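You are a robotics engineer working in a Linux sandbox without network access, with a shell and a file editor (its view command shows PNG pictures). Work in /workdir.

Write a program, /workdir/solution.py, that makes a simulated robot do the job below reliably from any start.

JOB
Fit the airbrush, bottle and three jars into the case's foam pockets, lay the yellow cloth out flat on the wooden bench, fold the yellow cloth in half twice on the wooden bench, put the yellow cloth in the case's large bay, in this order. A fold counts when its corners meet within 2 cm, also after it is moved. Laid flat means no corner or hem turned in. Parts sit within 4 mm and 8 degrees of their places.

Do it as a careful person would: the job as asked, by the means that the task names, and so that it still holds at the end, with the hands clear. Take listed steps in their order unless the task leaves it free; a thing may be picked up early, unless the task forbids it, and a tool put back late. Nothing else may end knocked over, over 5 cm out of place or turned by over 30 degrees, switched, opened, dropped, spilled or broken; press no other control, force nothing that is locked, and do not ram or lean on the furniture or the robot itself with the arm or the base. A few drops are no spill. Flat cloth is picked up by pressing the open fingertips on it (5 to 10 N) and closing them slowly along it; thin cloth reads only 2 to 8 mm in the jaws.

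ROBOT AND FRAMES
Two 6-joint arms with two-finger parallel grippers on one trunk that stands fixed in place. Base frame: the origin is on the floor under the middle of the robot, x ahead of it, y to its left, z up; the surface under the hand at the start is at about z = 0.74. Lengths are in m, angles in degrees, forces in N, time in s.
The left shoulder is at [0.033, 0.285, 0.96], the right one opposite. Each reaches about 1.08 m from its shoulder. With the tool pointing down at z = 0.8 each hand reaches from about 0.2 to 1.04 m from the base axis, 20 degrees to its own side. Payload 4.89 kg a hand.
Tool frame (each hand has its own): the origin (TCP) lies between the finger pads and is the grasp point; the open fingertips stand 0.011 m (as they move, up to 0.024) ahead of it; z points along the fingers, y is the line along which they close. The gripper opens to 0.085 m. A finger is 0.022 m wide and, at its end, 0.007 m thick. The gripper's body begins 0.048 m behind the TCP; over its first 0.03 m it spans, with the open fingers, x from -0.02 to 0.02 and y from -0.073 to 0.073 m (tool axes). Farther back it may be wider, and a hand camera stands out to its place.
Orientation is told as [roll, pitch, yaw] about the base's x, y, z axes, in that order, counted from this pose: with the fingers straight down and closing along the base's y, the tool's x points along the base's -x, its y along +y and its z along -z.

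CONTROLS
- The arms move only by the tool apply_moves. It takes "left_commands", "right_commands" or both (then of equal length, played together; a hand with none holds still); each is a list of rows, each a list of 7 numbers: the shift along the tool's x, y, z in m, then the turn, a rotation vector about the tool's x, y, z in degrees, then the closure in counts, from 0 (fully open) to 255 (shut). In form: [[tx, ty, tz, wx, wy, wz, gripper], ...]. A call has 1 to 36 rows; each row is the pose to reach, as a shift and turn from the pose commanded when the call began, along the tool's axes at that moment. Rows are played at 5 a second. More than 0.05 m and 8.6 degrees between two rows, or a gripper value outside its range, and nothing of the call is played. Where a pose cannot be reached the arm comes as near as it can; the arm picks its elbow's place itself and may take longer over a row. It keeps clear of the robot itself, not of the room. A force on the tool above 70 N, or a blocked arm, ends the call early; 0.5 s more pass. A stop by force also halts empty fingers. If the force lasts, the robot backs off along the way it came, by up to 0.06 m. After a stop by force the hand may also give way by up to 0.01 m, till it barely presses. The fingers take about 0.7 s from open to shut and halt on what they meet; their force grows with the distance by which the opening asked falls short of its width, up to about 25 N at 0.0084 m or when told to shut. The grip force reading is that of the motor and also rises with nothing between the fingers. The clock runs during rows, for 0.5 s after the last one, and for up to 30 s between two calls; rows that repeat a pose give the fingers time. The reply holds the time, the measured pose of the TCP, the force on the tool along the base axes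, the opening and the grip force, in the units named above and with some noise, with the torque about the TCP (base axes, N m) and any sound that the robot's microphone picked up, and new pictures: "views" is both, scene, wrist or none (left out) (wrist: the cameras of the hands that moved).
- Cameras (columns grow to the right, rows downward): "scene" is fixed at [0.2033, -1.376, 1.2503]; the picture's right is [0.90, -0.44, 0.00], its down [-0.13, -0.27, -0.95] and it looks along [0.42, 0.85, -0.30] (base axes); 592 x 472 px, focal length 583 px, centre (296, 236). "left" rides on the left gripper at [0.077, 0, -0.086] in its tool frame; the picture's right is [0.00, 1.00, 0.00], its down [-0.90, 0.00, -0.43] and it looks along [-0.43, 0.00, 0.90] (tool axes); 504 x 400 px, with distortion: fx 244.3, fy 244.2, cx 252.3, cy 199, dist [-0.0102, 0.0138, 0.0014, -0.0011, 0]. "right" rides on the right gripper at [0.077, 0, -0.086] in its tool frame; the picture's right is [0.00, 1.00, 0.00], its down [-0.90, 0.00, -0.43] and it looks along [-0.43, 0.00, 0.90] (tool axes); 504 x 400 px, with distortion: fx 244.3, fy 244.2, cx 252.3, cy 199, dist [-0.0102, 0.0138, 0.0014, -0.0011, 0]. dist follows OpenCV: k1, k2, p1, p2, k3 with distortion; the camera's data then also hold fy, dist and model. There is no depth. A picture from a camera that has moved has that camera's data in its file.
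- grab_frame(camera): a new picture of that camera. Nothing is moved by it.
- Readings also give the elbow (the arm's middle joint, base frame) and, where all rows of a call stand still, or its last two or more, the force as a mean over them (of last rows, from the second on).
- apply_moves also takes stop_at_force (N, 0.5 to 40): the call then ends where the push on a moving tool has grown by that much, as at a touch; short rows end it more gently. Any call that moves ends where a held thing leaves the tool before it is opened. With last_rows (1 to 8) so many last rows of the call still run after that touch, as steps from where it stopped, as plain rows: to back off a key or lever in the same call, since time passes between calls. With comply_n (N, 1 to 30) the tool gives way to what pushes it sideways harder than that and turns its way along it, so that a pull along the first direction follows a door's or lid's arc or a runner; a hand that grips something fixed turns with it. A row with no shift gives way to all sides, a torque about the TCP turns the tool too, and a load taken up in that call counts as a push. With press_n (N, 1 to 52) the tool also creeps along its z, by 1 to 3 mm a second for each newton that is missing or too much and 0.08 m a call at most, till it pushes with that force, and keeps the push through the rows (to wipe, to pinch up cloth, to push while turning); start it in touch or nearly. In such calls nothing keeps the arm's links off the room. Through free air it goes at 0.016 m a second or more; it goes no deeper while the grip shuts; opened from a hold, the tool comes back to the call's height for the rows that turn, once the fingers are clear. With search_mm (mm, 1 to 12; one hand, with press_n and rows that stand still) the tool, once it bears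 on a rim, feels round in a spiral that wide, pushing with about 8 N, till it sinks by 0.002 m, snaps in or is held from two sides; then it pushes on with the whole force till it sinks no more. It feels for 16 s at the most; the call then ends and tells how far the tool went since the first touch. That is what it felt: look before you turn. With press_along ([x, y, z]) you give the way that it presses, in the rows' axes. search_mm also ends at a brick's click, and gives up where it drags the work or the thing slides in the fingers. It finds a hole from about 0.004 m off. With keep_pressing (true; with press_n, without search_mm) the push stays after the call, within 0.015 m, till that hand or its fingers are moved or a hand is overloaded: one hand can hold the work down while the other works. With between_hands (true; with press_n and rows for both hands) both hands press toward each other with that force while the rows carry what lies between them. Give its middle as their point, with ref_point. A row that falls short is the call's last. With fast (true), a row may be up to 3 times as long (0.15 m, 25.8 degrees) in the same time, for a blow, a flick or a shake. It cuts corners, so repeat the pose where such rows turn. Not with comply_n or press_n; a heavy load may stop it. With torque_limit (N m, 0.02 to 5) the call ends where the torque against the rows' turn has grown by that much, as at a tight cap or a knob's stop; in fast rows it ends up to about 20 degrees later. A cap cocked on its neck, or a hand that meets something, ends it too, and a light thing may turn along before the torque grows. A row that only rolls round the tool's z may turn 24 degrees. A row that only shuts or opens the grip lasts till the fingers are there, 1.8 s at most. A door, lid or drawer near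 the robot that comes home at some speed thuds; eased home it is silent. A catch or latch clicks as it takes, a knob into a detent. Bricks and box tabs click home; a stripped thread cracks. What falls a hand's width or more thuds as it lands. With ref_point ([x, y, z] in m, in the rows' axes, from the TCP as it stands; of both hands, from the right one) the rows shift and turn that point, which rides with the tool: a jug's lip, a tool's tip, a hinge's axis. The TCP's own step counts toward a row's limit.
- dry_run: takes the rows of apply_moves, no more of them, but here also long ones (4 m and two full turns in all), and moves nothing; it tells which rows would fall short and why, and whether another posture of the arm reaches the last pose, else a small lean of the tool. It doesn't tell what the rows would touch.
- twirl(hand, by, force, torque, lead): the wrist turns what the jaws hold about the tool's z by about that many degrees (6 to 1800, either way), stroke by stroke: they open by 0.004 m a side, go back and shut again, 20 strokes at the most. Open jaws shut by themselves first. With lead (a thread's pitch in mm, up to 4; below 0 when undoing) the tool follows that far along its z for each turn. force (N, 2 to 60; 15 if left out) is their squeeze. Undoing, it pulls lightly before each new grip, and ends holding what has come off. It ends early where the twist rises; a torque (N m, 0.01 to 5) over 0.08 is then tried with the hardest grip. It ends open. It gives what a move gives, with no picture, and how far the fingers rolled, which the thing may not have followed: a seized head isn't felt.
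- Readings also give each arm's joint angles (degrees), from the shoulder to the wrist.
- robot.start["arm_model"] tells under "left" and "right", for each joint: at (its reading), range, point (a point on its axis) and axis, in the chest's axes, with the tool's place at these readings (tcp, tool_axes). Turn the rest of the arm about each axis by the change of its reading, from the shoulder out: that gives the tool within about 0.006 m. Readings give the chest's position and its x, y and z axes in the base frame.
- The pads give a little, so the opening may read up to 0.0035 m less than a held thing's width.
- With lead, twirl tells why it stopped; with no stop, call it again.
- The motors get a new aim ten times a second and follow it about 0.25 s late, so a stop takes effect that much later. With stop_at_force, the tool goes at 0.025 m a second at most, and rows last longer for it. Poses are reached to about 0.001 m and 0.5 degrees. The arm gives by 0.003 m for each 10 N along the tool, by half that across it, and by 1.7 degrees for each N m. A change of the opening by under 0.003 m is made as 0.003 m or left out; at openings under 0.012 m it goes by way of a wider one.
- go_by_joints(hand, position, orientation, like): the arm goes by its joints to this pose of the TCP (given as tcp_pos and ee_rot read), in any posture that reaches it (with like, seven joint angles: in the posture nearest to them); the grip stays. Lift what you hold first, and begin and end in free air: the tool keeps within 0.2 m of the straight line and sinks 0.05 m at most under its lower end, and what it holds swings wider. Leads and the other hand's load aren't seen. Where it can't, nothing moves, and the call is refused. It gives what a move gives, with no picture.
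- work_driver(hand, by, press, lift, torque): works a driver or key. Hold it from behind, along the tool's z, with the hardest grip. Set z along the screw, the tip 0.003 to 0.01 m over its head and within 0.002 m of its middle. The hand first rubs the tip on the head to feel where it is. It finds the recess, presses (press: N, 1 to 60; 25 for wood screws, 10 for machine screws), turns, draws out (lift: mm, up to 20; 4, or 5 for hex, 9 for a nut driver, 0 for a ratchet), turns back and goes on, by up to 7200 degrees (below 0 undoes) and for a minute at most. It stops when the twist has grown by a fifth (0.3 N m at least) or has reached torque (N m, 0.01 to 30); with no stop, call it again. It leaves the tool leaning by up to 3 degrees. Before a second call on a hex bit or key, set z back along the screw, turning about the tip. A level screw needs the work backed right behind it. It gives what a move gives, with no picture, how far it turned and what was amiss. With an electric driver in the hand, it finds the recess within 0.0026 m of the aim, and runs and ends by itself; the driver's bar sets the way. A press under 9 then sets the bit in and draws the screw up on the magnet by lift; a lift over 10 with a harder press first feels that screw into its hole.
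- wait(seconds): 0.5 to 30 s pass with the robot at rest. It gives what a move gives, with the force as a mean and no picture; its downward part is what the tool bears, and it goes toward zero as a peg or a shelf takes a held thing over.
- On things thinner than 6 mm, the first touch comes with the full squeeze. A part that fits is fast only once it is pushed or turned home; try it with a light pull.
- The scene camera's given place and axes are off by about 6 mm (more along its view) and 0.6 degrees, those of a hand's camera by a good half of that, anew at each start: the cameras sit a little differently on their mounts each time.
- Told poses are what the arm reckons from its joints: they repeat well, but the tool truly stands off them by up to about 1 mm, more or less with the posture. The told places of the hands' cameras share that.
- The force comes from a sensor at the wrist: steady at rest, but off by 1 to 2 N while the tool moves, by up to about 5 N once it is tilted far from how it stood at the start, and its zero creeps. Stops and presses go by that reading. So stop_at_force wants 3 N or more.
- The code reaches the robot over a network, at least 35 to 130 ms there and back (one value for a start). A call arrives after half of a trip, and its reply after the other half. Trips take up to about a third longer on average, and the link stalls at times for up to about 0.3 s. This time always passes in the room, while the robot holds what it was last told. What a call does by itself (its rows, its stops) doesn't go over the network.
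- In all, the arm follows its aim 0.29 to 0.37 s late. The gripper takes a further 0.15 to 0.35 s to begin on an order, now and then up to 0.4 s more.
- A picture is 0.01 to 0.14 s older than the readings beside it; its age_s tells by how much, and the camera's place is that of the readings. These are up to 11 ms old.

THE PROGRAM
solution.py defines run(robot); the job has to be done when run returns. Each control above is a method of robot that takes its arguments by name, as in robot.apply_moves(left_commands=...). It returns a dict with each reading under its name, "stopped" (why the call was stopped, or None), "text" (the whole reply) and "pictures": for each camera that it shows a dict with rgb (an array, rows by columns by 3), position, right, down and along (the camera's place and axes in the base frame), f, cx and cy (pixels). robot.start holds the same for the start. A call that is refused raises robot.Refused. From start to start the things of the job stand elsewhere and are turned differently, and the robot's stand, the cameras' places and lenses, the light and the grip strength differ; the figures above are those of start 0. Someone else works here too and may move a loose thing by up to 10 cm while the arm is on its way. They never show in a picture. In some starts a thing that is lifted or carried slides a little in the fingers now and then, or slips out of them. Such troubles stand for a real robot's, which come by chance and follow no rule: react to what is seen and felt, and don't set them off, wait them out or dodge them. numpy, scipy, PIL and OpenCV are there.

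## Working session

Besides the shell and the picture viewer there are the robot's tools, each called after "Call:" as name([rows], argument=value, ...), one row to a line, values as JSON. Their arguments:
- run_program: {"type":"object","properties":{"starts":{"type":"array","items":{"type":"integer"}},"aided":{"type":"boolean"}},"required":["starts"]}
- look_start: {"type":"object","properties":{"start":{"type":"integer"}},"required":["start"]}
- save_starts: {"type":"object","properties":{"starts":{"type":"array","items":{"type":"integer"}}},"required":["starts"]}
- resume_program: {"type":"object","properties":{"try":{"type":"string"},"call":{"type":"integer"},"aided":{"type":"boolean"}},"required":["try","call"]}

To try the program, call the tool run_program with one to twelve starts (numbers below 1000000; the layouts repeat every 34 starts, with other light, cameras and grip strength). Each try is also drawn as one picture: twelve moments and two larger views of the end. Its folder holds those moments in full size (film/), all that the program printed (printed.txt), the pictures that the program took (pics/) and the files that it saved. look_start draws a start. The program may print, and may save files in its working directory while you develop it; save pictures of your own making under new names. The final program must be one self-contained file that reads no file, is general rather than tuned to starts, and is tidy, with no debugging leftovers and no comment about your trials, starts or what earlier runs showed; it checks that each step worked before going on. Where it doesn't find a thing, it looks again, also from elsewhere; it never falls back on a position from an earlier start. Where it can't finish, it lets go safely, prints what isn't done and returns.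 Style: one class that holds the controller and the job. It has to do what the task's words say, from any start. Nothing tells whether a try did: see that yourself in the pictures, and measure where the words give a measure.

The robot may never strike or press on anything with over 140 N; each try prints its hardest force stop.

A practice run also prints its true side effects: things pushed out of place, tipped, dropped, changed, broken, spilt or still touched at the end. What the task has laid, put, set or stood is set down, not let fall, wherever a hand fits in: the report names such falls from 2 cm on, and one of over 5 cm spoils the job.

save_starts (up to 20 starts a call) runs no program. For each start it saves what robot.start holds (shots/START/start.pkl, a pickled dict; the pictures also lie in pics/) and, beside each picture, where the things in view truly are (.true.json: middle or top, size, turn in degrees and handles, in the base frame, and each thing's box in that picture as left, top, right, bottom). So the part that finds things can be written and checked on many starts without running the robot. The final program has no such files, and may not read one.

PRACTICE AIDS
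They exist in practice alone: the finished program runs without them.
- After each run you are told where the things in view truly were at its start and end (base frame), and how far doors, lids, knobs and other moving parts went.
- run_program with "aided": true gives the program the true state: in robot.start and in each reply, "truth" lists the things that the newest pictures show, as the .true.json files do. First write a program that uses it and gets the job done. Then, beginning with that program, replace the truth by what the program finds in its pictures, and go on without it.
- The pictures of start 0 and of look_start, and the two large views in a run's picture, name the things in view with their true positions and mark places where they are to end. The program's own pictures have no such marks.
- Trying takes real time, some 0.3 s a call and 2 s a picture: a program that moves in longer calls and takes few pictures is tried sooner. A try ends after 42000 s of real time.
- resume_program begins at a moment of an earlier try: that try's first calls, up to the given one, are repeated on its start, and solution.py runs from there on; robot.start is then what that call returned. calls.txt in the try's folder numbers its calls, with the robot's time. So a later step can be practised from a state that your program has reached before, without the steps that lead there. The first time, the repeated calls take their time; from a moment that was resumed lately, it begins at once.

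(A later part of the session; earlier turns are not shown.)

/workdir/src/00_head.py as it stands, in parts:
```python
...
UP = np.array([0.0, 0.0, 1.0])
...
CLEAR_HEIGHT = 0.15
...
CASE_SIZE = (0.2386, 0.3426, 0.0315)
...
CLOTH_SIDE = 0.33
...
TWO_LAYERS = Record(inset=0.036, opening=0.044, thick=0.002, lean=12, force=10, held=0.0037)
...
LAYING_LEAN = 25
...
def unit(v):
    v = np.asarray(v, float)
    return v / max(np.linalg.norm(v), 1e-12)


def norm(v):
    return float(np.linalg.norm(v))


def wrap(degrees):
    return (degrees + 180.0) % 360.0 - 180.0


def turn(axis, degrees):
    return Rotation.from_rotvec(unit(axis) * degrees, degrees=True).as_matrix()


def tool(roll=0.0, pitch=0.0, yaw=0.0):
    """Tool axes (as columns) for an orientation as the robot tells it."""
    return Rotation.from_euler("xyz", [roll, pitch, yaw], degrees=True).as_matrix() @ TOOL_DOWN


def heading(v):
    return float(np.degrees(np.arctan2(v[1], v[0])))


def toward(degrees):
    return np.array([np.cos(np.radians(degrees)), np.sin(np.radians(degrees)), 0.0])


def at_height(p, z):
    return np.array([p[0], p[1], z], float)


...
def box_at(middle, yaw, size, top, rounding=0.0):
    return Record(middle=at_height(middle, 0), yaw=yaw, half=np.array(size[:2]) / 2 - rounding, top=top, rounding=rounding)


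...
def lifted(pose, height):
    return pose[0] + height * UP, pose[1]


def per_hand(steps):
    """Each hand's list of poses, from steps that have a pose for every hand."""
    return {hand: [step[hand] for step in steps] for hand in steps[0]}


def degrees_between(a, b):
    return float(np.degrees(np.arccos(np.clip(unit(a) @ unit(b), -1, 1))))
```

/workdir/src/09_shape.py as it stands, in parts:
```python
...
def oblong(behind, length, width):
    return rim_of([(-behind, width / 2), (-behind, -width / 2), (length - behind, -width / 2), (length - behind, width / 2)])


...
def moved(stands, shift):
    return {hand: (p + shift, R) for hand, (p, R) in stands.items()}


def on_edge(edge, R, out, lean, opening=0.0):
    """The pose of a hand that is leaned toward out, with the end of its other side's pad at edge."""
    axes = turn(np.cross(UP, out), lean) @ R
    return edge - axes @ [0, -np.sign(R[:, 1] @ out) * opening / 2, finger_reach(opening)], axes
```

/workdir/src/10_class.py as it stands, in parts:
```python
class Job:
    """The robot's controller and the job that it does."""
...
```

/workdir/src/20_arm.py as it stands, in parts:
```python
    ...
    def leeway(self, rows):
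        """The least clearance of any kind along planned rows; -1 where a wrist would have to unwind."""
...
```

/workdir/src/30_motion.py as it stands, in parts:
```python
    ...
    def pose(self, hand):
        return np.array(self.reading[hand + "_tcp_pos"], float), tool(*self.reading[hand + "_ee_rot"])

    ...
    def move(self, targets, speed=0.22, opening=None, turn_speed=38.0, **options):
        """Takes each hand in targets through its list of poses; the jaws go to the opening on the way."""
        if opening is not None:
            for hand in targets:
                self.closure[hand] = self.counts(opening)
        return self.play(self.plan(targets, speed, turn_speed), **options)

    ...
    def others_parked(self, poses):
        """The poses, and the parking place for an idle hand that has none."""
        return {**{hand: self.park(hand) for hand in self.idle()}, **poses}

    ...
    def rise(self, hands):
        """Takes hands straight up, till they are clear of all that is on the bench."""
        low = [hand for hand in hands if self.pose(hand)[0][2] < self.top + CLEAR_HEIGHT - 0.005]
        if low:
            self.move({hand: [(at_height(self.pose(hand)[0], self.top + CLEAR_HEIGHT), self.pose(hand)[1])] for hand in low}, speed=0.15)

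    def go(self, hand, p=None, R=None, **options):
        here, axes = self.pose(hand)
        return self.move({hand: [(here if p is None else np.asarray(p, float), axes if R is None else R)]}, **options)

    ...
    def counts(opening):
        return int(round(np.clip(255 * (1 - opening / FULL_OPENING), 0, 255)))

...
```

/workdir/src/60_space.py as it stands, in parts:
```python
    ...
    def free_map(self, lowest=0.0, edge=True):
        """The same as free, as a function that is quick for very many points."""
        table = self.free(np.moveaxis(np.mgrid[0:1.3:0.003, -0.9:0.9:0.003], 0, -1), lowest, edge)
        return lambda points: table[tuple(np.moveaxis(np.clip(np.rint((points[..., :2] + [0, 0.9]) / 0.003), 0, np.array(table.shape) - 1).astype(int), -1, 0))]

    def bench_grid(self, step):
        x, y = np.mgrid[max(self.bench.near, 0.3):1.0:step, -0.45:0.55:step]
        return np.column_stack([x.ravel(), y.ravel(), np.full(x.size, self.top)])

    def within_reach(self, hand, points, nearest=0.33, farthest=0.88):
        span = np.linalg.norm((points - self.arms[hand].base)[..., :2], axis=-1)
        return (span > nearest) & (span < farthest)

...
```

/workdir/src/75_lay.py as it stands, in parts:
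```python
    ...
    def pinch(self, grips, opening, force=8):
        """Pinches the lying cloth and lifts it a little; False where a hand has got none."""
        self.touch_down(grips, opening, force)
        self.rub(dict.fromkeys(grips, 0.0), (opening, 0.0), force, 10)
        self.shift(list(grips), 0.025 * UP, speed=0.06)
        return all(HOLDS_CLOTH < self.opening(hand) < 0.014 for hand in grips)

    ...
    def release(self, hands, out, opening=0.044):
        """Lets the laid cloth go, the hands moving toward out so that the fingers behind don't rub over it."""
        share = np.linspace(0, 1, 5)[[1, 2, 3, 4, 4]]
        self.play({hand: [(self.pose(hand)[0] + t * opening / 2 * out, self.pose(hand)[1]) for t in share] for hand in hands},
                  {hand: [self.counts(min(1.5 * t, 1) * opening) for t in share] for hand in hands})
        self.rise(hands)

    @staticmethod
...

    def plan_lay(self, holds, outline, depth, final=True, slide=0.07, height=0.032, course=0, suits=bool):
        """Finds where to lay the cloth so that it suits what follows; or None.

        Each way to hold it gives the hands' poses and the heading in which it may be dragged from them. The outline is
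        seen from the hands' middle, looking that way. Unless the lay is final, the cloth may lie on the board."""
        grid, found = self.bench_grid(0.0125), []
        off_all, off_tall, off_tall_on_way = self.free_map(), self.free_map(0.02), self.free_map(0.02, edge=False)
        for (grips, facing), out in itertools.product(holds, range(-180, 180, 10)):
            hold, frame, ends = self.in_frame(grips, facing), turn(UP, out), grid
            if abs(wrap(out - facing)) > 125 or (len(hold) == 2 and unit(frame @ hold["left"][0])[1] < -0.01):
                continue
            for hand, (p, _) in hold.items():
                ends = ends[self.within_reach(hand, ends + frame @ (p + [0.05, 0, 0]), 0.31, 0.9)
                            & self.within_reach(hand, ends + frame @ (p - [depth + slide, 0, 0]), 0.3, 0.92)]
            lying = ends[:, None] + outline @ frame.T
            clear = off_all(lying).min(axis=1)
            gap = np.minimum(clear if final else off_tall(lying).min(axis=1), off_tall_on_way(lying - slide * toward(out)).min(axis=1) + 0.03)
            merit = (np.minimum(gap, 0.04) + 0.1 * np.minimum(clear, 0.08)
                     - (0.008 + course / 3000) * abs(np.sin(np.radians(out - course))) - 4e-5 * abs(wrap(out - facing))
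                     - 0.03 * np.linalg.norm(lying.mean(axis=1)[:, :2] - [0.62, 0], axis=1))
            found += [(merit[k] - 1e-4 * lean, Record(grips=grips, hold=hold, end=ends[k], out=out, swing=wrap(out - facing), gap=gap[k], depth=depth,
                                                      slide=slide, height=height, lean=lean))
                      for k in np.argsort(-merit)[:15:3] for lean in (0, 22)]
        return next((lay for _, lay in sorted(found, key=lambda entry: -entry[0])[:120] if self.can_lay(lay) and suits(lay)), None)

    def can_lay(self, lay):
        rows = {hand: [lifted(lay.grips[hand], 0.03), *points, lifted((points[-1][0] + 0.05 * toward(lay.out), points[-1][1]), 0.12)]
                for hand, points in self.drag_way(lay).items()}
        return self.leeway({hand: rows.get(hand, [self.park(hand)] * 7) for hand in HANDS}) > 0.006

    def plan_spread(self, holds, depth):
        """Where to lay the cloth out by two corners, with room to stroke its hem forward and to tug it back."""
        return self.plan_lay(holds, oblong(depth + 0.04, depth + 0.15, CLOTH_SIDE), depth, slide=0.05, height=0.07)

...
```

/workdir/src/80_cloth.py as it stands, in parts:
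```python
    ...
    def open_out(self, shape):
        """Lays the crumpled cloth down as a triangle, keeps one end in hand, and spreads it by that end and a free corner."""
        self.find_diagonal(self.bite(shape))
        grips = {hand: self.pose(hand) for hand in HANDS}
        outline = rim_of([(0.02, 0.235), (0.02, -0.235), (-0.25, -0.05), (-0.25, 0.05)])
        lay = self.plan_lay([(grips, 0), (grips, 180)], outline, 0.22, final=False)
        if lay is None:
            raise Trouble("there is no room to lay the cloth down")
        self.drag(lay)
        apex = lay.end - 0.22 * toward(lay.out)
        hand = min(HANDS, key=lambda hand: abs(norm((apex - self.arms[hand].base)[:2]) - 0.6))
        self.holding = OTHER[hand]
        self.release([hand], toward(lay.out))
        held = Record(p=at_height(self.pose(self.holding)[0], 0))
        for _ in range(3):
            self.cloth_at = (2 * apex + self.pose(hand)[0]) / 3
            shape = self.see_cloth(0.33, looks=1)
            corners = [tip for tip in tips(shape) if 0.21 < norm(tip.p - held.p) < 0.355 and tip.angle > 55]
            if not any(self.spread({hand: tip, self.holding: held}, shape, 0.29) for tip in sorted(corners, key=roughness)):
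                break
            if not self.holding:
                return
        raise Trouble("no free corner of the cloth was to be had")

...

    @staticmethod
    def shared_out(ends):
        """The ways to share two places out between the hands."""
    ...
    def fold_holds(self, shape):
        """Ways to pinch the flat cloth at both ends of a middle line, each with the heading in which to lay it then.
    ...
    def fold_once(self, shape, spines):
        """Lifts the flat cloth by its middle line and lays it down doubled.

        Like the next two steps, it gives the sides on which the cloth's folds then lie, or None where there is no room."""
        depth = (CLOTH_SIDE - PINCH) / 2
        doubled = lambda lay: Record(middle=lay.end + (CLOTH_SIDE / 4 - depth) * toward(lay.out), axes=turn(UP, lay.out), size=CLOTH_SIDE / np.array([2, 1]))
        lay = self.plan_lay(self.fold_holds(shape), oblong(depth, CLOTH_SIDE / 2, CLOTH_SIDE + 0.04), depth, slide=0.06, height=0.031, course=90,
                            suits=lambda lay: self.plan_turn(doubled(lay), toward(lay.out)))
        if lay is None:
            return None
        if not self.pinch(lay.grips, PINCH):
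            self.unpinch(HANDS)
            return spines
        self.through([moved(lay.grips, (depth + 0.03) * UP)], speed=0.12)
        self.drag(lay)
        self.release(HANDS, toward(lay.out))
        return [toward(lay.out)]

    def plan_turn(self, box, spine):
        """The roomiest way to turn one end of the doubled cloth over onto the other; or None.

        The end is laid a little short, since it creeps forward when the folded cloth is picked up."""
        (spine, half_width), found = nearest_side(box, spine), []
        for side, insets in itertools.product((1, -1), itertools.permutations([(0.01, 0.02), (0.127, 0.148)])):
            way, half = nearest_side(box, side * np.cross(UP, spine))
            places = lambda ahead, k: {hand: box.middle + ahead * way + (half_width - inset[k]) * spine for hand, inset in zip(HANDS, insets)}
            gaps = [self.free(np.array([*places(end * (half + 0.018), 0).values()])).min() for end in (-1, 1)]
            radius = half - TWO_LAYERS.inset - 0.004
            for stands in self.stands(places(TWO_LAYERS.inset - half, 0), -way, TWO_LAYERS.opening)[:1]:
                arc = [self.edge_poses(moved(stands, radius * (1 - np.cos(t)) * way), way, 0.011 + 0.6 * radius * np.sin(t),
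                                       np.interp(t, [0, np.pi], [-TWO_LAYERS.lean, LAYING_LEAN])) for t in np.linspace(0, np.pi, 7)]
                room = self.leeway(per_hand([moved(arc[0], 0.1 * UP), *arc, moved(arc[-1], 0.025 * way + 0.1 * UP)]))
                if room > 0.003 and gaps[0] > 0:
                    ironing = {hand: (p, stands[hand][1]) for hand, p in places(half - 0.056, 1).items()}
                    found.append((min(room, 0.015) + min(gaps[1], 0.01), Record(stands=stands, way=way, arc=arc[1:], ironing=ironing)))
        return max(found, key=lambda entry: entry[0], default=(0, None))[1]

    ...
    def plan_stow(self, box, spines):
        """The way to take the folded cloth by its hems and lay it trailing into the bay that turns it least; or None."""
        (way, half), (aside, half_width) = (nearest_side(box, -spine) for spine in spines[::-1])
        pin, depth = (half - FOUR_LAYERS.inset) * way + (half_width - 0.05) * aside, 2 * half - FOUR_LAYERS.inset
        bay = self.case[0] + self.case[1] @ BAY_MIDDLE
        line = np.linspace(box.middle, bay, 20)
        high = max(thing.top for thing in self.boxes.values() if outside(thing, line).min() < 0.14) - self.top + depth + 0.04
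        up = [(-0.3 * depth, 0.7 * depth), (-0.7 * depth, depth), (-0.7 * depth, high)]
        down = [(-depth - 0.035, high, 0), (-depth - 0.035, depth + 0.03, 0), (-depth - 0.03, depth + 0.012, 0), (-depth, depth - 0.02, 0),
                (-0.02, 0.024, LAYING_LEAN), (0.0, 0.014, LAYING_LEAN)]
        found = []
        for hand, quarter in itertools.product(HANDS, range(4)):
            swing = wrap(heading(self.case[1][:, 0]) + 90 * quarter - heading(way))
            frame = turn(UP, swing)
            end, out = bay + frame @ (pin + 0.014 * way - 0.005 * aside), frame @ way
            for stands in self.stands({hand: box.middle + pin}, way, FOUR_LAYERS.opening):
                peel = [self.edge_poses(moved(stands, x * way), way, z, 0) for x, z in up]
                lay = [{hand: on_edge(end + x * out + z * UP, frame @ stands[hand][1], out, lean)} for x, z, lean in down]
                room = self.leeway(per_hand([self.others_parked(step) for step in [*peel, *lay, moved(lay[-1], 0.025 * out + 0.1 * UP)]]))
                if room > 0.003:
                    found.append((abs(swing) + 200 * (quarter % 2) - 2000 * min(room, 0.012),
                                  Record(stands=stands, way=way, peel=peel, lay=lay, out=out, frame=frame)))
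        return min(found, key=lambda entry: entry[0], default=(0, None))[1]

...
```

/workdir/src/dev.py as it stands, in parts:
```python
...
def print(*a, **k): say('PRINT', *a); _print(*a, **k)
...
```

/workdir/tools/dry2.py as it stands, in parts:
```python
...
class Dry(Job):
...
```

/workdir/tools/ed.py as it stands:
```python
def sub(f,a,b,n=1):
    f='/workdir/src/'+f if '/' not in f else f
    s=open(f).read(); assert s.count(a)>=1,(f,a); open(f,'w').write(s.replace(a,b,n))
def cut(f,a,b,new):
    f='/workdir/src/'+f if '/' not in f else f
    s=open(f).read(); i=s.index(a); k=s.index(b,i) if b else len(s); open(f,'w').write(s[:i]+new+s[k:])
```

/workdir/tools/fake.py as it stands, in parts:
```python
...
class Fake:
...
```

```bash
cd /workdir && cat src/40_look.py src/60_space.py src/70_air.py; cat tools/dry2.py tools/dryall.sh
```

```text
    # ------------------------------------------------------------------ looking

    def look(self, camera):
        """A new view, with the camera's place corrected and the robot marked as hiding what is behind it."""
        self.rest()
        view = remounted(as_view(self.robot.grab_frame(camera=camera)["pictures"][camera]), self.mount[camera])
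        round_one = np.vstack([RING[::3], 0.7 * (RING[::3] + UP), 0.7 * (RING[::3] - UP), UP, -UP])
        for hand in HANDS:
            p, R = self.pose(hand)
            hide(view, [p + body @ R.T for body in gripper_bodies(self.opening(hand))])
            balls = self.outline(hand, p, R, margin=-2.0)
            if hand != camera and balls is not None:
                hide(view, [ball[:3] + 1.15 * ball[3] * round_one for ball in balls[:-3]])
        return add_colours(view, self.wood[camera]) if camera in self.wood else view

    def sweep(self, stops, height):
        """Views from both hands' cameras; each stop gives how far ahead they stand and how far to the side each does."""
        self.rise(HANDS)
        views = []
        for x, *sides in stops:
            self.travel({hand: (np.array([x, min(y, self.bench.left - 0.16), self.top + height]), tool()) for hand, y in zip(HANDS, sides)},
                        brisk=True, opening=FULL_OPENING)
            views += [self.look(hand) for hand in HANDS]
        return views

    def calibrate(self):
        """Finds how the hands' cameras sit on their mounts, and how they show the wood."""
        told = [in_tool_axes(as_view(self.robot.start["pictures"][hand]), self.pose(hand)) for hand in HANDS]
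        views = self.sweep(SURVEY_STOPS[:0:-1], SURVEY_HEIGHT)
        for k, hand in enumerate(HANDS):
            self.mount[hand] = mount_error([told[k]] + [Record(**{**vars(told[k]), "rgb": view.rgb}) for view in views[k::2]])[0]
            self.wood[hand] = wood_colour(views[k::2], self.top)
        self.wood["scene"] = wood_colour([self.look("scene")], self.top)

    def survey(self):
        """Maps the bench and the larger things on it; gives the views."""
        views = self.sweep(SURVEY_STOPS, SURVEY_HEIGHT)
        self.bench = find_bench(views, self.top)
        grid = self.bench.grid
        wood = np.nan_to_num(from_above(views, lambda view: tinted(view, "wood"), self.top, grid)) > 0.55
        self.bench.bare = MAP_STEP * ndimage.distance_transform_edt(np.pad(closed(wood, 1), 1))[1:-1, 1:-1]
        self.heap = find_heap(views, yellow, self.top, 0.075, grid)
        found = {"board": find_board(views, self.top, grid),
                 "shirt": find_heap(views, lambda view: tinted(view, "teal"), self.top, 0.07, grid)}
        self.boxes.update({name: box for name, box in found.items() if box})
        self.cloth_at = at_height(self.heap.middle, self.top) if self.heap else None
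        guess = spot_case(views, self.top, grid)
        if guess is not None:
            self.note_case(views, guess, (6, 4, 2, 2))
        self.homes = {**{name: box.middle for name, box in self.boxes.items()}, **self.homes}
        return views

    def note_case(self, views, guess, *tries):
        """Measures the case's place, given a guess; False where the views don't show it there."""
        (x, y, yaw), share = max((fit_case(views, self.top, guess, reaches) for reaches in tries), key=lambda fit: fit[1])
        if share > CASE_SHARE:
            self.case = np.array([x, y, self.top]), turn(UP, yaw)
            self.boxes["case"] = box_at((x, y), yaw, CASE_SIZE, self.top + CASE_SIZE[2])
        return share > CASE_SHARE

    def check_case(self, views, covering=()):
        """Measures the case anew in close views, leaving out what parts cover."""
        views = [Record(**{**vars(view), "seen": view.seen.copy()}) for view in views]
        for view in views:
            hide(view, [body for part in [*covering, *self.packed_parts()] for body in part_bodies(part)])
        return self.note_case(views, [*self.case[0][:2], heading(self.case[1][:, 0])], (3, 2, 2), (6, 3, 2), (12, 6, 3, 2))

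    def over(self, point, height, aheads, unlike=()):
        """The idle hand that looks at a point best, and its poses for that, with the fingers so far beyond the point.

        The camera is kept off the sides from which it has looked already."""
        best = None
        for lean, hand, yaw in itertools.product((0, 14, 26), self.idle(), range(-180, 180, 30)):
            frame = at_height(point, self.top), turn(np.cross(UP, [0.3, 0, 0] - at_height(point, 0)), lean)
            poses = [placed(frame, ((height - self.top + 0.001 * lean) * UP + ahead * toward(yaw), tool(yaw=yaw))) for ahead in aheads]
            gap = min(min(self.room(hand, *pose), self.apart(self.others_parked({hand: pose}))) for pose in poses)
            merit = (min(gap, 0.015) - 3e-4 * lean - 0.004 * norm(point - self.arms[hand].base)
                     - 1e-5 * degrees_between(poses[0][1][:, 0], self.pose(hand)[1][:, 0])
                     - 0.006 * sum(degrees_between(poses[0][1][:, 0], side) < 75 for side in unlike))
            if best is None or merit > best[0]:
                best = (merit, gap, hand, poses)
        if best[1] < 0:
            raise Trouble("a place is out of the cameras' reach")
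        return best[2:]

    def close_up(self, point, height):
        hand, poses = self.over(point, height, (0.06, -0.04))
        self.come({hand: poses[0]}, FULL_OPENING)
        views = [self.look(hand)]
        self.move({hand: poses[1:]}, speed=0.12)
        return views + [self.look(hand)]

    def see_cloth(self, height=0.41, looks=3):
        """The cloth's outline, from as many views as it takes to show all of it."""
        views, sides = [], []
        for _ in range(looks):
            hand, (pose,) = self.over(self.cloth_at, self.top + height, (-0.01,), sides)
            self.come({hand: pose}, FULL_OPENING)
            views.append(self.look(hand))
            sides.append(pose[1][:, 0])
            shape = cloth_shape(views, self.ground(self.cloth_at, -0.004) + 0.002, self.cloth_at)
            if shape is None or shape.sure.mean() < 0.1:
                self.cloth_at = None
                raise Trouble("the cloth isn't where it was")
            self.cloth_at = at_height(shape.middle, self.top)
            if shape.sure.all():
                break
        return shape

    # ------------------------------------------------------------------ room on the bench

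    def free(self, points, lowest=0.0, edge=True):
        """Level distance of points from the bench's ends and from all that stands higher than so much on it."""
        x, y = points[..., 0], points[..., 1]
        gaps = [self.bench.far - x, self.bench.left - y, y - self.bench.right] + [x - self.bench.near] * edge
        return np.min(gaps + [outside(box, points) for box in self.boxes.values() if box.top > self.top + lowest], axis=0)

    def free_map(self, lowest=0.0, edge=True):
        """The same as free, as a function that is quick for very many points."""
        table = self.free(np.moveaxis(np.mgrid[0:1.3:0.003, -0.9:0.9:0.003], 0, -1), lowest, edge)
        return lambda points: table[tuple(np.moveaxis(np.clip(np.rint((points[..., :2] + [0, 0.9]) / 0.003), 0, np.array(table.shape) - 1).astype(int), -1, 0))]

    def bench_grid(self, step):
        x, y = np.mgrid[max(self.bench.near, 0.3):1.0:step, -0.45:0.55:step]
        return np.column_stack([x.ravel(), y.ravel(), np.full(x.size, self.top)])

    def within_reach(self, hand, points, nearest=0.33, farthest=0.88):
        span = np.linalg.norm((points - self.arms[hand].base)[..., :2], axis=-1)
        return (span > nearest) & (span < farthest)

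    def note_packed(self):
        self.boxes.update({index: part_box(self.place_of(index)) for index in self.packed})

    def push(self, name, away):
        """Slides the board or the case a little, square to its sides; the case is pushed from within its bay."""
        box = self.boxes[name]
        axes = turn(UP, box.yaw)
        side = int(np.argmax(np.abs(away @ axes)))
        way = axes[:, side] * np.sign(away @ axes[:, side])
        distance = min(MOST_PUSH - norm(box.middle - self.homes[name]), box.middle[1] - box.half @ np.abs(axes[1, :2]) - self.bench.right)
        if name == "case":
            wall = axes @ BAY_MIDDLE @ way + BAY_SIZE[side] / 2
        else:
            wall = -box.half[side]
        opening = 0.04 if name == "case" else 0.075
        for hand in sorted(HANDS, key=lambda hand: norm(box.middle - self.arms[hand].base)):
            for grips in self.grip_choices({hand: (box.middle + (wall - 0.021) * way, np.cross(UP, way))}, opening, uneven=0.009):
                p, R = lifted(grips[hand], 0.0025)
                if distance > 0.008 and self.room(hand, p + (0.01 + distance) * way, R) > -0.02:
                    self.come({hand: (p + 0.03 * UP, R)}, opening)
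                    self.go(hand, p, speed=0.025, stop_at_force=6)
                    start = self.pose(hand)[0]
                    self.shift([hand], (0.01 + distance) * way, speed=0.02, stop_at_force=25)
                    box.middle = box.middle + max((self.pose(hand)[0] - start) @ way - 0.01, 0) * way
                    self.shift([hand], -0.01 * way, speed=0.05)
                    self.rise([hand])
                    return

    def make_room(self):
        """Widens the space between the board and the case, where the cloth wouldn't lie free in it."""
        self.note_packed()
        grips = self.abreast(np.array([0.55, 0.0, self.top + 0.3]), CLOTH_SIDE - 2 * SIDE_IN)
        for name, other, wanted in (("board", "case", 0.025), ("case", "board", 0.015)):
            lay = self.plan_spread([(grips, 0), (grips, 180)], 0.27)
            if "board" in self.boxes and (lay is None or lay.gap < wanted):
                self.push(name, self.boxes[name].middle - self.boxes[other].middle)
                self.case = at_height(self.boxes["case"].middle, self.top), self.case[1]
                self.survey()
                self.note_packed()

    # ------------------------------------------------------------------ the cloth in the air

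    def side_poses(self, hand, point, pitches):
        """Headings and axes in which a hand may come at a hanging point, the easiest first."""
        ahead = heading(point - self.arms[hand].base)
        for swing, pitch in itertools.product((0, 15, -15, 30, -30, 45, 60), pitches):
            course = ahead - self.side(hand) * swing
            yield toward(course), tool(0, pitch, course)

    def side_room(self, hand, p, R, margin=4.0):
        """The same as room, for a hand that points sideways, whose wrist also has to keep off the robot's body."""
        arm = self.arms[hand]
        return min(self.room(hand, p, R, margin), norm((p - arm.hand * R[:, 2] - arm.base)[:2]) - 0.255)

    def station(self, holder):
        """A place high over free bench to hang the cloth, and a pose from which the other hand sees it there."""
        hand = OTHER[holder]
        grid = self.bench_grid(0.02)
        grid = grid[self.within_reach(holder, grid, 0.36, 0.69) & self.within_reach(hand, grid, 0.55, 0.9)]
        merit = (np.minimum(self.free(grid, 0.02), 0.14) + np.minimum(self.free(grid, 0.05, edge=False), 0.17)
                 - 0.15 * np.abs(grid[:, 1] + 0.1 * self.side(hand)) - 0.05 * self.within_reach(hand, grid, 0.0, 0.64))
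        for spot in grid[np.argsort(-merit)]:
            place = spot + HANG_HEIGHT * UP
            if self.room(holder, place, tool(yaw=-90 * self.side(holder)), margin=3.0) < 0:
                continue
            for course, R in self.side_poses(hand, place, (-62, -52)):
                p = spot + 0.22 * UP - 0.29 * course - R @ CAMERA_PLACE
                if self.room(hand, p, R) > 0.02:
                    return place, (p, R)
        raise Trouble("there is no room to hang the cloth up")

    def keep_hold(self, hands):
        if not all(self.opening(hand) > HOLDS_CLOTH for hand in hands):
            raise Trouble("the cloth has slipped out of the jaws")

    def find_tip(self, holder):
        """Hangs the cloth up and spins it before the other hand's camera; gives its lowest corner in the holder's axes."""
        hand = OTHER[holder]
        place, viewpoint = self.station(holder)
        spins = [tool(yaw=heading(place - self.arms[holder].base) - self.side(holder) * spin) for spin in (145, 100, 55, 10)]
        p, R = self.pose(hand)
        self.closure[hand] = 0
        self.move({holder: [self.pose(holder), (place, spins[0])], hand: [(p + [0, 0.05 * self.side(hand), 0], R), viewpoint]}, turn_speed=42)
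        self.cloth_at = at_height(place, self.top)
        for drop in (0.0, 0.11, 0.2):
            self.go(holder, place - drop * UP, spins[0])
            self.rest(1.0)
            self.keep_hold([holder])
            views = [in_tool_axes(self.look(hand), self.pose(holder))]
            if (yellow(views[0]) & views[0].seen).sum() > 4500:
                break
        for R in spins[1:]:
            self.go(holder, place - drop * UP, R, turn_speed=42)
            self.keep_hold([holder])
            views.append(in_tool_axes(self.look(hand), self.pose(holder)))
        tip = hanging_tip(views, 0.022)
        if tip is None or not 0.12 < tip.length < 0.5:
            raise Trouble("the hanging cloth isn't to be seen")
        return tip

    def take_tip(self, holder, tip):
        """The free hand comes at the hanging corner edge-on and takes it by its faces; False where it misses."""
        hand, p = OTHER[holder], self.pose(holder)[0]
        best = None
        for order, (course, axes) in enumerate(self.side_poses(hand, p, (-70, -60))):
            for way, height, away in itertools.product((tip.along, -tip.along), (0.14, 0.11, 0.17, 0.22), (0.0, 0.06, 0.12)):
                yaw = heading(course) - heading(TOOL_DOWN @ way)
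                place, spun = at_height(p + away * unit(p - self.arms[hand].base), self.top + height + tip.grip[2]), tool(yaw=yaw)
                target = place + spun @ tip.grip
                before = target - 0.095 * course
                gap = min(self.room(holder, place, spun, margin=2.0), self.room(hand, target, axes), self.side_room(hand, before, axes, margin=6.0))
                merit = (min(gap, 0.02) - 2e-4 * order - 5e-5 * abs(wrap(yaw + 90 * self.side(holder))) - 0.1 * max(way @ tip.grip, 0)
                         - 0.03 * away)
                if best is None or merit > best[0]:
                    best = (merit, place, spun, target, before, axes)
        _, place, spun, target, before, axes = best
        self.move({holder: [(place, spun)], hand: [(before, axes)]}, turn_speed=40)
        self.rest(1.0)
        self.go(hand, target, axes, speed=0.12)
        self.jaws([hand], 0.0, rows=2)
        if self.opening(hand) > HOLDS_CLOTH:
            return True
        self.jaws([hand], FULL_OPENING)
        self.go(hand, before)
        return False

    def level_hands(self, low, goals):
        """Swings the hand that holds the lower end up round the other one, till both are at their goals."""
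        high = OTHER[low]
        start = {hand: self.pose(hand) for hand in HANDS}
        first, last = start[low][0] - start[high][0], goals[low][0] - goals[high][0]
        ways = {hand: self.between(hand, start[hand], goals[hand])[0] for hand in HANDS}
        targets = {hand: [] for hand in HANDS}
        for t in (0.25, 0.5, 0.75, 1.0):
            p, R = ways[high](t)
            line = unit(unit(first) * np.cos(t * np.pi / 2) + unit(last) * np.sin(t * np.pi / 2))
            targets[high].append((p, R))
            targets[low].append((p + line * (norm(first) + t * (norm(last) - norm(first)) - 0.02 * np.sin(t * np.pi)),
                                 ways[low](t)[1]))
        return self.move(targets, speed=0.2, turn_speed=42)

    def abreast(self, middle, span):
        """Both hands side by side and pointing down, their cameras outward."""
        return {hand: (middle + [0, self.side(hand) * span / 2, 0], tool(yaw=-90 * self.side(hand))) for hand in HANDS}

    def span(self):
        return norm(self.pose("left")[0] - self.pose("right")[0])

    def stretch(self):
        """Draws the cloth taut between the hands, gently."""
        for rows in (9, 8, 8, 8):
            self.keep_hold(HANDS)
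            (p, R), span = self.pose("left"), self.span()
            self.play({"left": [(p, R)] * rows}, press_n=3, press_along=[float(v) for v in R.T @ unit(p - self.pose("right")[0])])
            if self.span() < span + 0.012:
                break
        self.keep_hold(HANDS)

    def find_diagonal(self, holder):
        """Passes the hanging cloth from hand to hand, by its lowest corner, till the hands hold two opposite corners."""
        by_corner = False
        for _ in range(7):
            tip = self.find_tip(holder)
            if self.take_tip(holder, tip):
                self.level_hands(OTHER[holder], self.abreast(self.cloth_at + 0.38 * UP, max(self.span() - 0.025, 0.17)))
                if by_corner and tip.length > 0.38 and min(map(self.opening, HANDS)) > HOLDS_CLOTH:
                    return self.stretch()
                if self.opening(OTHER[holder]) > HOLDS_CLOTH:
                    self.jaws([holder], FULL_OPENING, rows=2)
                    holder, by_corner = OTHER[holder], True
        raise Trouble("the cloth's corners weren't found")

"""Plans the whole cloth job on a kinematic stand-in with made-up cloth shapes."""
exec(open('/workdir/tools/lib.py').read()); from fake import Fake; import time,traceback
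def poly_shape(C):
    C=np.array(C)*[1,1,0]; rim=along_lines(np.stack([C,np.roll(C,-1,0)],1),.0016)[0]
    g=np.stack(np.mgrid[0:1.3:SHAPE_STEP,-.7:.7:SHAPE_STEP,0:1],-1)[:,:,0]; m=np.zeros(g.shape[:2],np.uint8)
    cv2.fillPoly(m,[np.int32((C[:,:2]+[0,.7])/SHAPE_STEP)[:,::-1]],1); m=m>0
    return Record(rim=rim,sure=np.ones(len(rim),bool),inner=g[m],middle=g[m].mean(0),area=m.sum()*SHAPE_STEP**2,shade=lambda p:0*p[...,0])
def rect_at(mid,yaw,l,w): return mid+np.array([(1,1,0),(-1,1,0),(-1,-1,0),(1,-1,0)])*[l/2,w/2,0]@turn(UP,yaw).T
hanging_tip=lambda v,r:Record(length=.41,grip=np.array([-.07,-.01,.388]),along=toward(85),miss=0)
ROT=float(os.environ.get('ROT',0)); AGAIN=int(os.environ.get('AGAIN',0))
yellow=lambda v:np.ones(5000,bool)
class Dry(Job):
    def __init__(s,n):
        super().__init__(Fake(n)); T=things(n); get=lambda k:[o for o in T if o['name']==k][0]; b=get('wooden bench')['top']
        s.bench=Record(near=b[0]-.395,far=b[0]+.395,left=b[1]+.595,right=b[1]-.595); o=get('airbrush case')
        s.case=at_height(o['centre'],.74),turn(UP,o['yaw']); s.boxes['case']=box_at(o['centre'],o['yaw'],CASE_SIZE,.7715)
        o=get('airbrush board'); s.boxes['board']=box_at(o['centre'],o['yaw'],BOARD_SIZE,.748); s.boxes['shirt']=box_at([b[0]+.11,b[1]+.387],0,[.25,.26],.81,.1)
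        s.homes={k:x.middle for k,x in s.boxes.items()}; s.packed=set(range(5)); s.cloth_at=at_height(get('yellow cloth')['centre'],.74)
        s.C=s.cloth_at+.08*RING; s.out=[]; s.n=0; s.bad=[]; s.state=0
    def survey(s): pass
    def check_case(s,*a): return True
    def tug(s,sh,side):
        m=s.cloth_at; ok=super().tug(sh,side); s.out.append(f"tug{int(ok)}"+f"/{1000*norm(s.cloth_at-m):.0f}"*ok)
        if ok: s.C=rect_at(s.cloth_at,heading(side.inward),.335,.335); s.out.append(f'free {1000*s.free(np.array(poly_shape(s.C).rim)).min():.0f}')
        return ok
    def scoop(s,*a): super().scoop(*a); return True
    def fold_again(s,sh,sp):
        b=bounds(sh); r=super().fold_again(sh,sp); s.out.append('turn %s'%(r and round(heading(-r[1]))))
        if r: s.C=rect_at(b.middle-.0835*r[1],heading(r[1]),.168,.168)
        return r
    def stow(s,sh,sp):
        p=s.plan_stow(bounds(sh),sp); r=super().stow(sh,sp); s.out.append('stow '+str(p and (list(p.stands)[0][0],round(heading(p.frame[:,0])),round(wrap(heading(p.out)-heading(s.case[1][:,0]))))))
        if r: s.C=rect_at(s.cloth_at,heading(r[1]),.168,.168)
        return r
    def look(s,c): return Record(origin=np.zeros(3),axes=np.eye(3),seen=True)
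    def see_cloth(s,*a,**k):
        hand,(pose,)=s.over(s.cloth_at,s.top+(a[0] if a else .41),(-.01,)); s.come({hand:pose},FULL_OPENING); return poly_shape(s.C)
    def push(s,name,away): m=s.boxes[name].middle; super().push(name,away); s.out.append('P'+name[0])
    def drag(s,lay):
        super().drag(lay); f=sys._getframe(1).f_code.co_name; o=toward(lay.out); a=toward(lay.out+90); back=lay.end-lay.depth*o
        s.out.append(f"{f[:4]}{len(lay.hold)}:{lay.out:.0f}/{lay.swing:.0f}{'L'*(lay.lean>0)} {1000*getattr(lay,'gap',0):.0f}")
        if f=='open_out': s.C=[lay.end+.233*a,lay.end-.233*a,lay.end-.233*o]
        if f=='spread':
            s.n+=1; s.C=rect_at(lay.end+(-.24+.15)*o,lay.out+ROT,.29,.333)
            if s.n==1 and AGAIN: C=s.C; s.C=[c for i in range(4) for c in ([C[i]] if i!=2 else [C[i]+.1*unit(C[i-1]-C[i]),C[i]+.1*unit(C[(i+1)%4]-C[i])])]
        if f=='fold_once': s.C=rect_at(back+.0825*o,lay.out,.167,.335)
    def play(s,poses,closures=None,**o):
        lee=s.leeway(poses)
        n='/'.join(sys._getframe(k).f_code.co_name for k in(2,3,4))
        if lee<.003 and 'push' not in n: s.bad.append((n,round(lee,3)))
        return super().play(poses,closures,**o)
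for n in map(int,sys.argv[1:]):
    j=Dry(n); t=time.process_time()
    try: j.make_room(); j.put_cloth_away()
    except Exception: print(' '.join(traceback.format_exc().split())[-200:])
    print(n,round(j.reading['clock']),'cpu',round(time.process_time()-t),' | '.join(j.out)[:330],str(j.bad)[:120])
#!/bin/bash
cd /workdir; (python3 tools/dry2.py 0 1 2 3 4 5 6 7 8 9 10 11 > /tmp/o1 2>&1 & python3 tools/dry2.py 12 13 14 15 16 17 18 19 20 21 22 23 > /tmp/o2 2>&1; wait); cat /tmp/o1 /tmp/o2 | cut -c1-300 | head -40
```

```bash
cd /workdir && cat tools/ed.py && cat > /tmp/e1.py <<'EOF'
exec(open('/workdir/tools/ed.py').read())
sub('src/75_lay.py','''                  {hand: [self.counts(min(1.5 * t, 1) * opening) for t in share] for hand in hands})
        self.rise(hands)
''','''                  {hand: [self.counts(min(1.5 * t, 1) * opening) for t in share] for hand in hands})
        self.move({hand: leaving(self.pose(hand), self.top) for hand in hands}, speed=0.15)
''')
sub('src/09_shape.py','''def on_edge(''','''def leaving(pose, top):
    """The waypoints by which a hand rises from the bench, coming upright once its fingers are clear."""
    return [lifted(pose, 0.02), (at_height(pose[0], top + CLEAR_HEIGHT), tool(yaw=heading(-pose[1][:, 0])))]


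def on_edge(''')
sub('src/80_cloth.py','''        for side, insets in itertools.product((1, -1), itertools.permutations([(0.01, 0.02), (0.127, 0.148)])):''',
'''        for side, insets, lean in itertools.product((1, -1), itertools.permutations([(0.01, 0.02), (0.127, 0.148)]), (LAYING_LEAN, 15)):''')
sub('src/80_cloth.py','''[-TWO_LAYERS.lean, LAYING_LEAN])) for t in np.linspace(0, np.pi, 7)]
                room = self.leeway(per_hand([moved(arc[0], 0.1 * UP), *arc, moved(arc[-1], 0.025 * way + 0.1 * UP)]))
''','''[-TWO_LAYERS.lean, lean])) for t in np.linspace(0, np.pi, 7)]
                room = self.leeway(self.with_release(arc, way))
''')
sub('src/80_cloth.py','''found.append((min(room, 0.015) + min(gaps[1], 0.01), Record''','''found.append((min(room, 0.012) + min(gaps[1], 0.01) + 0.001 * lean, Record''')
sub('src/80_cloth.py','''room = self.leeway(per_hand([self.others_parked(step) for step in [*peel, *lay, moved(lay[-1], 0.025 * out + 0.1 * UP)]]))''',
'''room = self.leeway(self.with_release(peel + lay, out))''')
sub('src/75_lay.py','''    @staticmethod
    def in_frame(''','''    def with_release(self, steps, out):
        """Both hands' poses through steps that lay cloth down, and through letting it go."""
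        ends = moved(steps[-1], 0.025 * out)
        steps = [*steps, ends, *({hand: leaving(pose, self.top)[k] for hand, pose in ends.items()} for k in (0, 1))]
        return per_hand([self.others_parked(step) for step in steps])

    @staticmethod
    def in_frame(''')
EOF
python3 /tmp/e1.py && python3 tools/build.py && cat > /tmp/map.py <<'EOF'
exec(open('/workdir/tools/lib.py').read()); from fake import Fake; import time
j=Job(Fake(0)); j.bench=Record(near=.25,far=1.1,left=.62,right=-.6); j.case=np.array([.6,-2,.74]),np.eye(3); j.boxes={'case':box_at([.6,-2],0,CASE_SIZE,.77)}
for ang in map(int,sys.argv[1:]):
    print('strip heading',ang)
    for y in np.arange(.3,-.11,-.05):
        row=''
        for x in np.arange(.44,.8,.04):
            p=j.plan_turn(Record(middle=np.array([x,y,0]),axes=turn(UP,ang),size=np.array([.335,.167])),toward(ang+90))
            if p is None: row+='  .  '
            else:
                R=p.arc[-1]['left'][1]; row+=' %s%2.0f '%('+-'[int(p.way[0]<0)],degrees_between(R[:,2],-UP))
        print('%5.2f'%y,row)
EOF
(python3 /tmp/map.py 0 20 > /tmp/o1 & python3 /tmp/map.py -20 40 > /tmp/o2; wait); cat /tmp/o1 /tmp/o2
```

```text
def sub(f,a,b,n=1):
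    f='/workdir/src/'+f if '/' not in f else f
    s=open(f).read(); assert s.count(a)>=1,(f,a); open(f,'w').write(s.replace(a,b,n))
def cut(f,a,b,new):
    f='/workdir/src/'+f if '/' not in f else f
    s=open(f).read(); i=s.index(a); k=s.index(b,i) if b else len(s); open(f,'w').write(s[:i]+new+s[k:])
strip heading 0
 0.30   .    .    .    .    .    .    .    .    .  
 0.25   .    .    .    .    .    .    .    .    .  
 0.20   .   +25  -15  -15   .    .    .    .    .  
 0.15  +25  +25  +25  -15  -25   .    .    .    .  
 0.10  +25  +25  +25  +25  -25  -25   .    .    .  
 0.05  +25  +25  +25  +25  -25  -25  -25   .    .  
 0.00  +25  +25  +25  +25  -25  -25  -25   .    .  
-0.05  +25  +25  +25  +25  -25  -25  -25   .    .  
-0.10  +25  +25  +25  +25  -25  -25   .    .    .  
strip heading 20
 0.30   .    .    .    .    .    .    .    .    .  
 0.25   .    .    .    .    .    .    .    .    .  
 0.20  -15  -15  -25   .    .    .    .    .    .  
 0.15  -15  -15  -15  -25   .    .    .    .    .  
 0.10  -15  +25  -15  -25  -25   .    .    .    .  
 0.05  -15  +25  +25  -25  -25  -25   .    .    .  
 0.00  -15  +25  +25  -25  -25  -25   .    .    .  
-0.05  -15  +25  +25  -25  -25  -25  -25   .    .  
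-0.10  -15  +25  +25  +25  -25  -25  -25  -25   .  
strip heading -20
 0.30   .    .    .    .    .    .    .    .    .  
 0.25   .    .    .    .    .    .    .    .    .  
 0.20   .   +25  +25  +25  +25  -25   .    .    .  
 0.15  +25  +25  +25  -25  -25  -25  -25   .    .  
 0.10  +25  +25  +25  -25  -25  -25  -25  -25   .  
 0.05  +25  +25  +25  -25  -25  -25  -25   .    .  
 0.00  +25  +25  +25  -25  -25  -25  -25   .    .  
-0.05  +25  +25  +25  -25  -25  -25   .    .    .  
-0.10  +25  +25  +25  -25  -25   .    .    .    .  
strip heading 40
 0.30   .    .    .    .    .    .    .    .    .  
 0.25   .    .    .    .    .    .    .    .    .  
 0.20   .    .    .    .    .    .    .    .    .  
 0.15  +15  -25  -25   .    .    .    .    .    .  
 0.10  +25  -15  -25  -25   .    .    .    .    .  
 0.05  +25  +25  -25  -25  -25   .    .    .    .  
 0.00  +25  +25  -25  -25  -25  -25   .    .    .  
-0.05  +25  +25  +25  +25  -25  +15  -15   .    .  
-0.10   .    .    .    .    .    .    .    .    .  
```

```bash
cd /workdir && cat > /tmp/e1.py <<'EOF'
exec(open('/workdir/tools/ed.py').read())
cut('src/75_lay.py','    def plan_lay(','    def can_lay(','''    def lays(self, holds, outline, depth, final=True, slide=0.07, height=0.032, course=0, enough=0.04):
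        """Ways to lay the cloth down, the best first: those that have enough room round it, near the robot's middle and on course.

        Each way to hold it gives the hands' poses and the heading in which it may be dragged from them. The outline is
        seen from the hands' middle, looking that way. Unless the lay is final, the cloth may lie on the board."""
        grid, found = self.bench_grid(0.0125), []
        off_all, off_tall, off_tall_on_way = self.free_map(), self.free_map(0.02), self.free_map(0.02, edge=False)
        for (grips, facing), out in itertools.product(holds, range(-180, 180, 10)):
            hold, frame, ends = self.in_frame(grips, facing), turn(UP, out), grid
            if abs(wrap(out - facing)) > 125 or (len(hold) == 2 and unit(frame @ hold["left"][0])[1] < -0.01):
                continue
            for hand, (p, _) in hold.items():
                ends = ends[self.within_reach(hand, ends + frame @ (p + [0.05, 0, 0]), 0.31, 0.9)
                            & self.within_reach(hand, ends + frame @ (p - [depth + slide, 0, 0]), 0.3, 0.92)]
            lying = ends[:, None] + outline @ frame.T
            clear = off_all(lying).min(axis=1)
            gap = np.minimum(clear if final else off_tall(lying).min(axis=1), off_tall_on_way(lying - slide * toward(out)).min(axis=1) + 0.03)
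            merit = (np.minimum(gap, enough) + 0.1 * np.minimum(clear, 2 * enough) - 0.008 * abs(np.sin(np.radians(out - course)))
                     - 4e-5 * abs(wrap(out - facing)) - 0.03 * np.linalg.norm(lying.mean(axis=1)[:, :2] - [0.58, 0], axis=1))
            found += [(merit[k] - 1e-4 * lean, Record(grips=grips, hold=hold, end=ends[k], out=out, swing=wrap(out - facing), gap=gap[k], depth=depth,
                                                      slide=slide, height=height, lean=lean))
                      for k in np.argsort(-merit)[:15:3] for lean in (0, 22)]
        return filter(self.can_lay, [lay for _, lay in sorted(found, key=lambda entry: -entry[0])[:400]])

''')
sub('src/75_lay.py','''return self.plan_lay(holds, oblong(depth + 0.04, depth + 0.15, CLOTH_SIDE), depth, slide=0.05, height=0.07)''',
'''return next(self.lays(holds, oblong(depth + 0.04, depth + 0.15, CLOTH_SIDE), depth, slide=0.05, height=0.07), None)''')
sub('src/80_cloth.py','''lay = self.plan_lay([(grips, 0), (grips, 180)], outline, 0.22, final=False)''','''lay = next(self.lays([(grips, 0), (grips, 180)], outline, 0.22, final=False), None)''')
cut('src/80_cloth.py','        doubled = lambda lay','        if lay is None:\n            return None\n        if not self.pinch(lay.grips','''        doubled = lambda lay: Record(middle=lay.end + (CLOTH_SIDE / 4 - depth) * toward(lay.out), axes=turn(UP, lay.out),
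                                     size=CLOTH_SIDE * np.array([0.5, 1.1]))
        lays = self.lays(self.fold_holds(shape), oblong(depth, CLOTH_SIDE / 2, CLOTH_SIDE + 0.04), depth, slide=0.06, height=0.031, course=90, enough=0.018)
        lay = next((lay for lay in lays if lay.gap > 0.002 and self.plan_turn(doubled(lay), toward(lay.out))), None)
''')
EOF
python3 /tmp/e1.py && grep -n "plan_lay" src/* tools/*.py | head; python3 tools/build.py && time tools/dryall.sh
```

```text
Still running in the background as job /tmp/bash_jobs.1000/df19881bbb7a (pid 18421).
```

```bash
cd /workdir; cat /tmp/bash_jobs.1000/df19881bbb7a/stdout /tmp/bash_jobs.1000/df19881bbb7a/stderr; ls /tmp/bash_jobs.1000/df19881bbb7a/; ps aux | grep dry2 | head -3; cat /tmp/o1 /tmp/o2 | cut -c1-300
```

```text
pid
stderr
stdout
waiter
agent    18642  0.0  0.0   4320  2680 ?        S    12:00   0:00 grep dry2
12 228 cpu 13 open2:0/0 46 | spre2:-180/-52L 15 | tug1/95 | free 50 | fold2:-90/-90 27 | turn -180 | stow ('r', 22, 0) []
13 226 cpu 13 open2:0/0 55 | spre2:-180/-52L 41 | tug1/96 | free 52 | fold2:-90/0 39 | turn -180 | stow ('r', -106, -180) [('move/rise/come', -1.0)]
14 240 cpu 14 Pb | open2:-180/0 43 | spre2:0/52 17 | tug1/95 | free 9 | fold2:-90/0 39 | turn 0 | stow ('r', 19, -180) []
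15 226 cpu 12 open2:-10/-10 57 | spre2:-180/-42 44 | tug1/95 | free 39 | fold2:-90/0 47 | turn 0 | stow ('r', -87, 0) []
16 240 cpu 13 Pb | open2:0/0 40 | spre2:-180/-52L 3 | tug1/97 | free 7 | fold2:-90/0 35 | turn -180 | stow ('r', -3, 0) []
17 225 cpu 8 open2:-10/-10 41 | spre2:-180/-42L 28 | tug1/95 | free 25 | fold2:-90/0 35 | turn 0 | stow ('r', 15, -180) []
18 257 cpu 8 Pb | Pc | open2:0/0 41 | spre2:-180/-52L 22 | tug1/95 | free 18 | fold2:-90/0 37 | turn -180 | stow ('r', 8, 0) [('release/open_out/flatten', 0.002), ('move/rise/come', -1.0)]
19 226 cpu 7 open2:-180/0 41 | spre2:0/52 27 | tug1/95 | free 22 | fold2:-90/0 40 | turn 0 | stow ('r', -7, -180) []
20 256 cpu 7 Pb | Pc | open2:-180/0 40 | spre2:0/52 26 | tug1/95 | free 21 | fold2:-90/0 39 | turn -180 | stow ('r', 13, 0) []
: File "/workdir/tools/dry2.py", line 54, in <module> try: j.make_room(); j.put_cloth_away() ~~~~~~~~~~~~~~~~^^ File "<string>", line 2235, in put_cloth_away Trouble: the cloth isn't folded in the bay
21 1345 cpu 36 open2:-20/-20 48 | spre2:100/-112L 31 | tug0 | spre2:-80/0 22 | tug0 | spre2:100/-0L 26 | tug0 | spre2:-80/0 22 | tug0 | spre2:100/-0L 26 | tug0 | spre2:-80/0 22 | tug0 | spre2:100/-0L 26 | tug0 | spre2:-80/0 22 | tug0 | spre2:100/-0L 26 | tug0 | spre2:-80/0 22 | tug0 | spre2:100/-0L 
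22 227 cpu 7 open2:-10/-10 57 | spre2:170/-52L 21 | tug1/95 | free 19 | fold2:-90/10 35 | turn 0 | stow ('r', -9, -180) [('move/through/fold_once', -1.0)]
23 277 cpu 8 Pb | open2:-80/-80 45 | spre2:-180/28L 21 | tug0 | spre2:0/0 23 | tug1/95 | free 19 | fold2:-90/0 36 | turn 0 | stow ('r', -2, -180) []
```

```bash
cd /workdir && kill -- -$(cat /tmp/bash_jobs.1000/df19881bbb7a/pid) 2>/dev/null; kill 18430 2>/dev/null; python3 - <<'EOF'
s=open('tools/dry2.py').read()
s=s.replace("for n in map(int,sys.argv[1:]):\n    j=Dry(n); t=time.process_time()\n","import signal\ndef boom(*a): raise TimeoutError('too long')\nsignal.signal(signal.SIGALRM,boom)\nfor n in map(int,sys.argv[1:]):\n    j=Dry(n); t=time.process_time(); signal.alarm(int(os.environ.get('T',30)))\n")
s=s.replace("except Exception: print(' '.join(traceback.format_exc().split())[-200:])","except Exception as e: print('  !!',repr(e)[:80],[f.name for f in traceback.extract_tb(e.__traceback__)][2:8])")
s=s.replace("str(j.bad)[:120])","str(j.bad)[:120],flush=True)")
open('tools/dry2.py','w').write(s)
EOF
(timeout 250 python3 tools/dry2.py 0 1 2 3 4 5 > /tmp/o1 2>&1 & timeout 250 python3 tools/dry2.py 6 7 8 9 10 11 > /tmp/o2 2>&1; wait); cat /tmp/o1 /tmp/o2 | cut -c1-260
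```

```text
0 239 cpu 14 Pb | open2:10/10 42 | spre2:-180/-62L 31 | tug1/96 | free 15 | fold2:-90/0 41 | turn 0 | stow ('r', -21, -180) []
1 262 cpu 15 Pb | Pc | open2:150/-30 47 | spre2:0/82 13 | tug1/95 | free 10 | fold2:-90/0 40 | turn 0 | stow ('l', 5, 0) [('move/take_tip/find_diagonal', -0.004)]
2 277 cpu 15 Pb | open2:0/0 63 | spre2:-180/-52 26 | tug0 | spre2:-10/-10 33 | tug1/95 | free 25 | fold2:-90/10 45 | turn 0 | stow ('l', 4, -180) [('move/find_tip/find_diagonal', -1.0)]
3 239 cpu 10 Pb | open2:-10/-10 42 | spre2:170/-52L 18 | tug1/95 | free 21 | fold2:-90/10 39 | turn 0 | stow ('l', -14, 0) []
4 225 cpu 11 open2:-10/-10 47 | spre2:-180/-42L 32 | tug1/95 | free 33 | fold2:-90/0 35 | turn 0 | stow ('l', -4, 0) []
  !! TimeoutError('too long') ['fold_once', '<genexpr>', 'plan_turn', 'stands', 'grip_choices', '<genexpr>']
5 162 cpu 30 Pb | Pc | open2:-180/0 42 | spre2:-20/32 6 | tug1/96 | free 7 []
6 227 cpu 12 open2:0/0 41 | spre2:-180/-52L 15 | tug1/96 | free 10 | fold2:-90/0 39 | turn -180 | stow ('r', -3, 0) [('move/rise/come', -1.0)]
  !! TimeoutError('too long') ['fold_once', '<genexpr>', 'can_lay', 'leeway', 'apart', 'outline']
7 149 cpu 30 Pb | open2:-180/0L 42 | spre2:-10/42 3 | tug1/96 | free 3 []
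  !! TimeoutError('too long') ['flatten', 'lay_again', '<genexpr>', 'spread', 'plan_spread', 'lays']
8 540 cpu 30 Pb | Pc | open2:-10/-10 58 | spre2:-180/-42 -9 | tug0 | spre2:-20/70 10 | tug0 | spre2:-20/-0 10 | tug0 | spre2:-20/-0 10 | tug0 | spre2:-20/-0 10 | tug0 | spre2:-20/-0 10 | tug0 | spre2:-20/-0 10 | tug0 | spre2:-20/-0 10 | tug0 | spre2:-20/-0 10 
9 260 cpu 11 Pb | Pc | open2:150/-30 41 | spre2:0/82 11 | tug1/95 | free 9 | fold2:-90/0 38 | turn 0 | stow ('l', -1, 0) []
10 241 cpu 11 Pb | open2:0/0 40 | spre2:-180/-52L 1 | tug1/97 | free 8 | fold2:-90/-0 27 | turn -180 | stow ('r', -12, 0) [('move/rise/come', -1.0)]
11 252 cpu 12 Pb | Pc | open2:0/0 45 | spre2:170/42L 19 | tug1/95 | free 11 | fold2:-90/-80 36 | turn 0 | stow ('r', 15, -180) []
```

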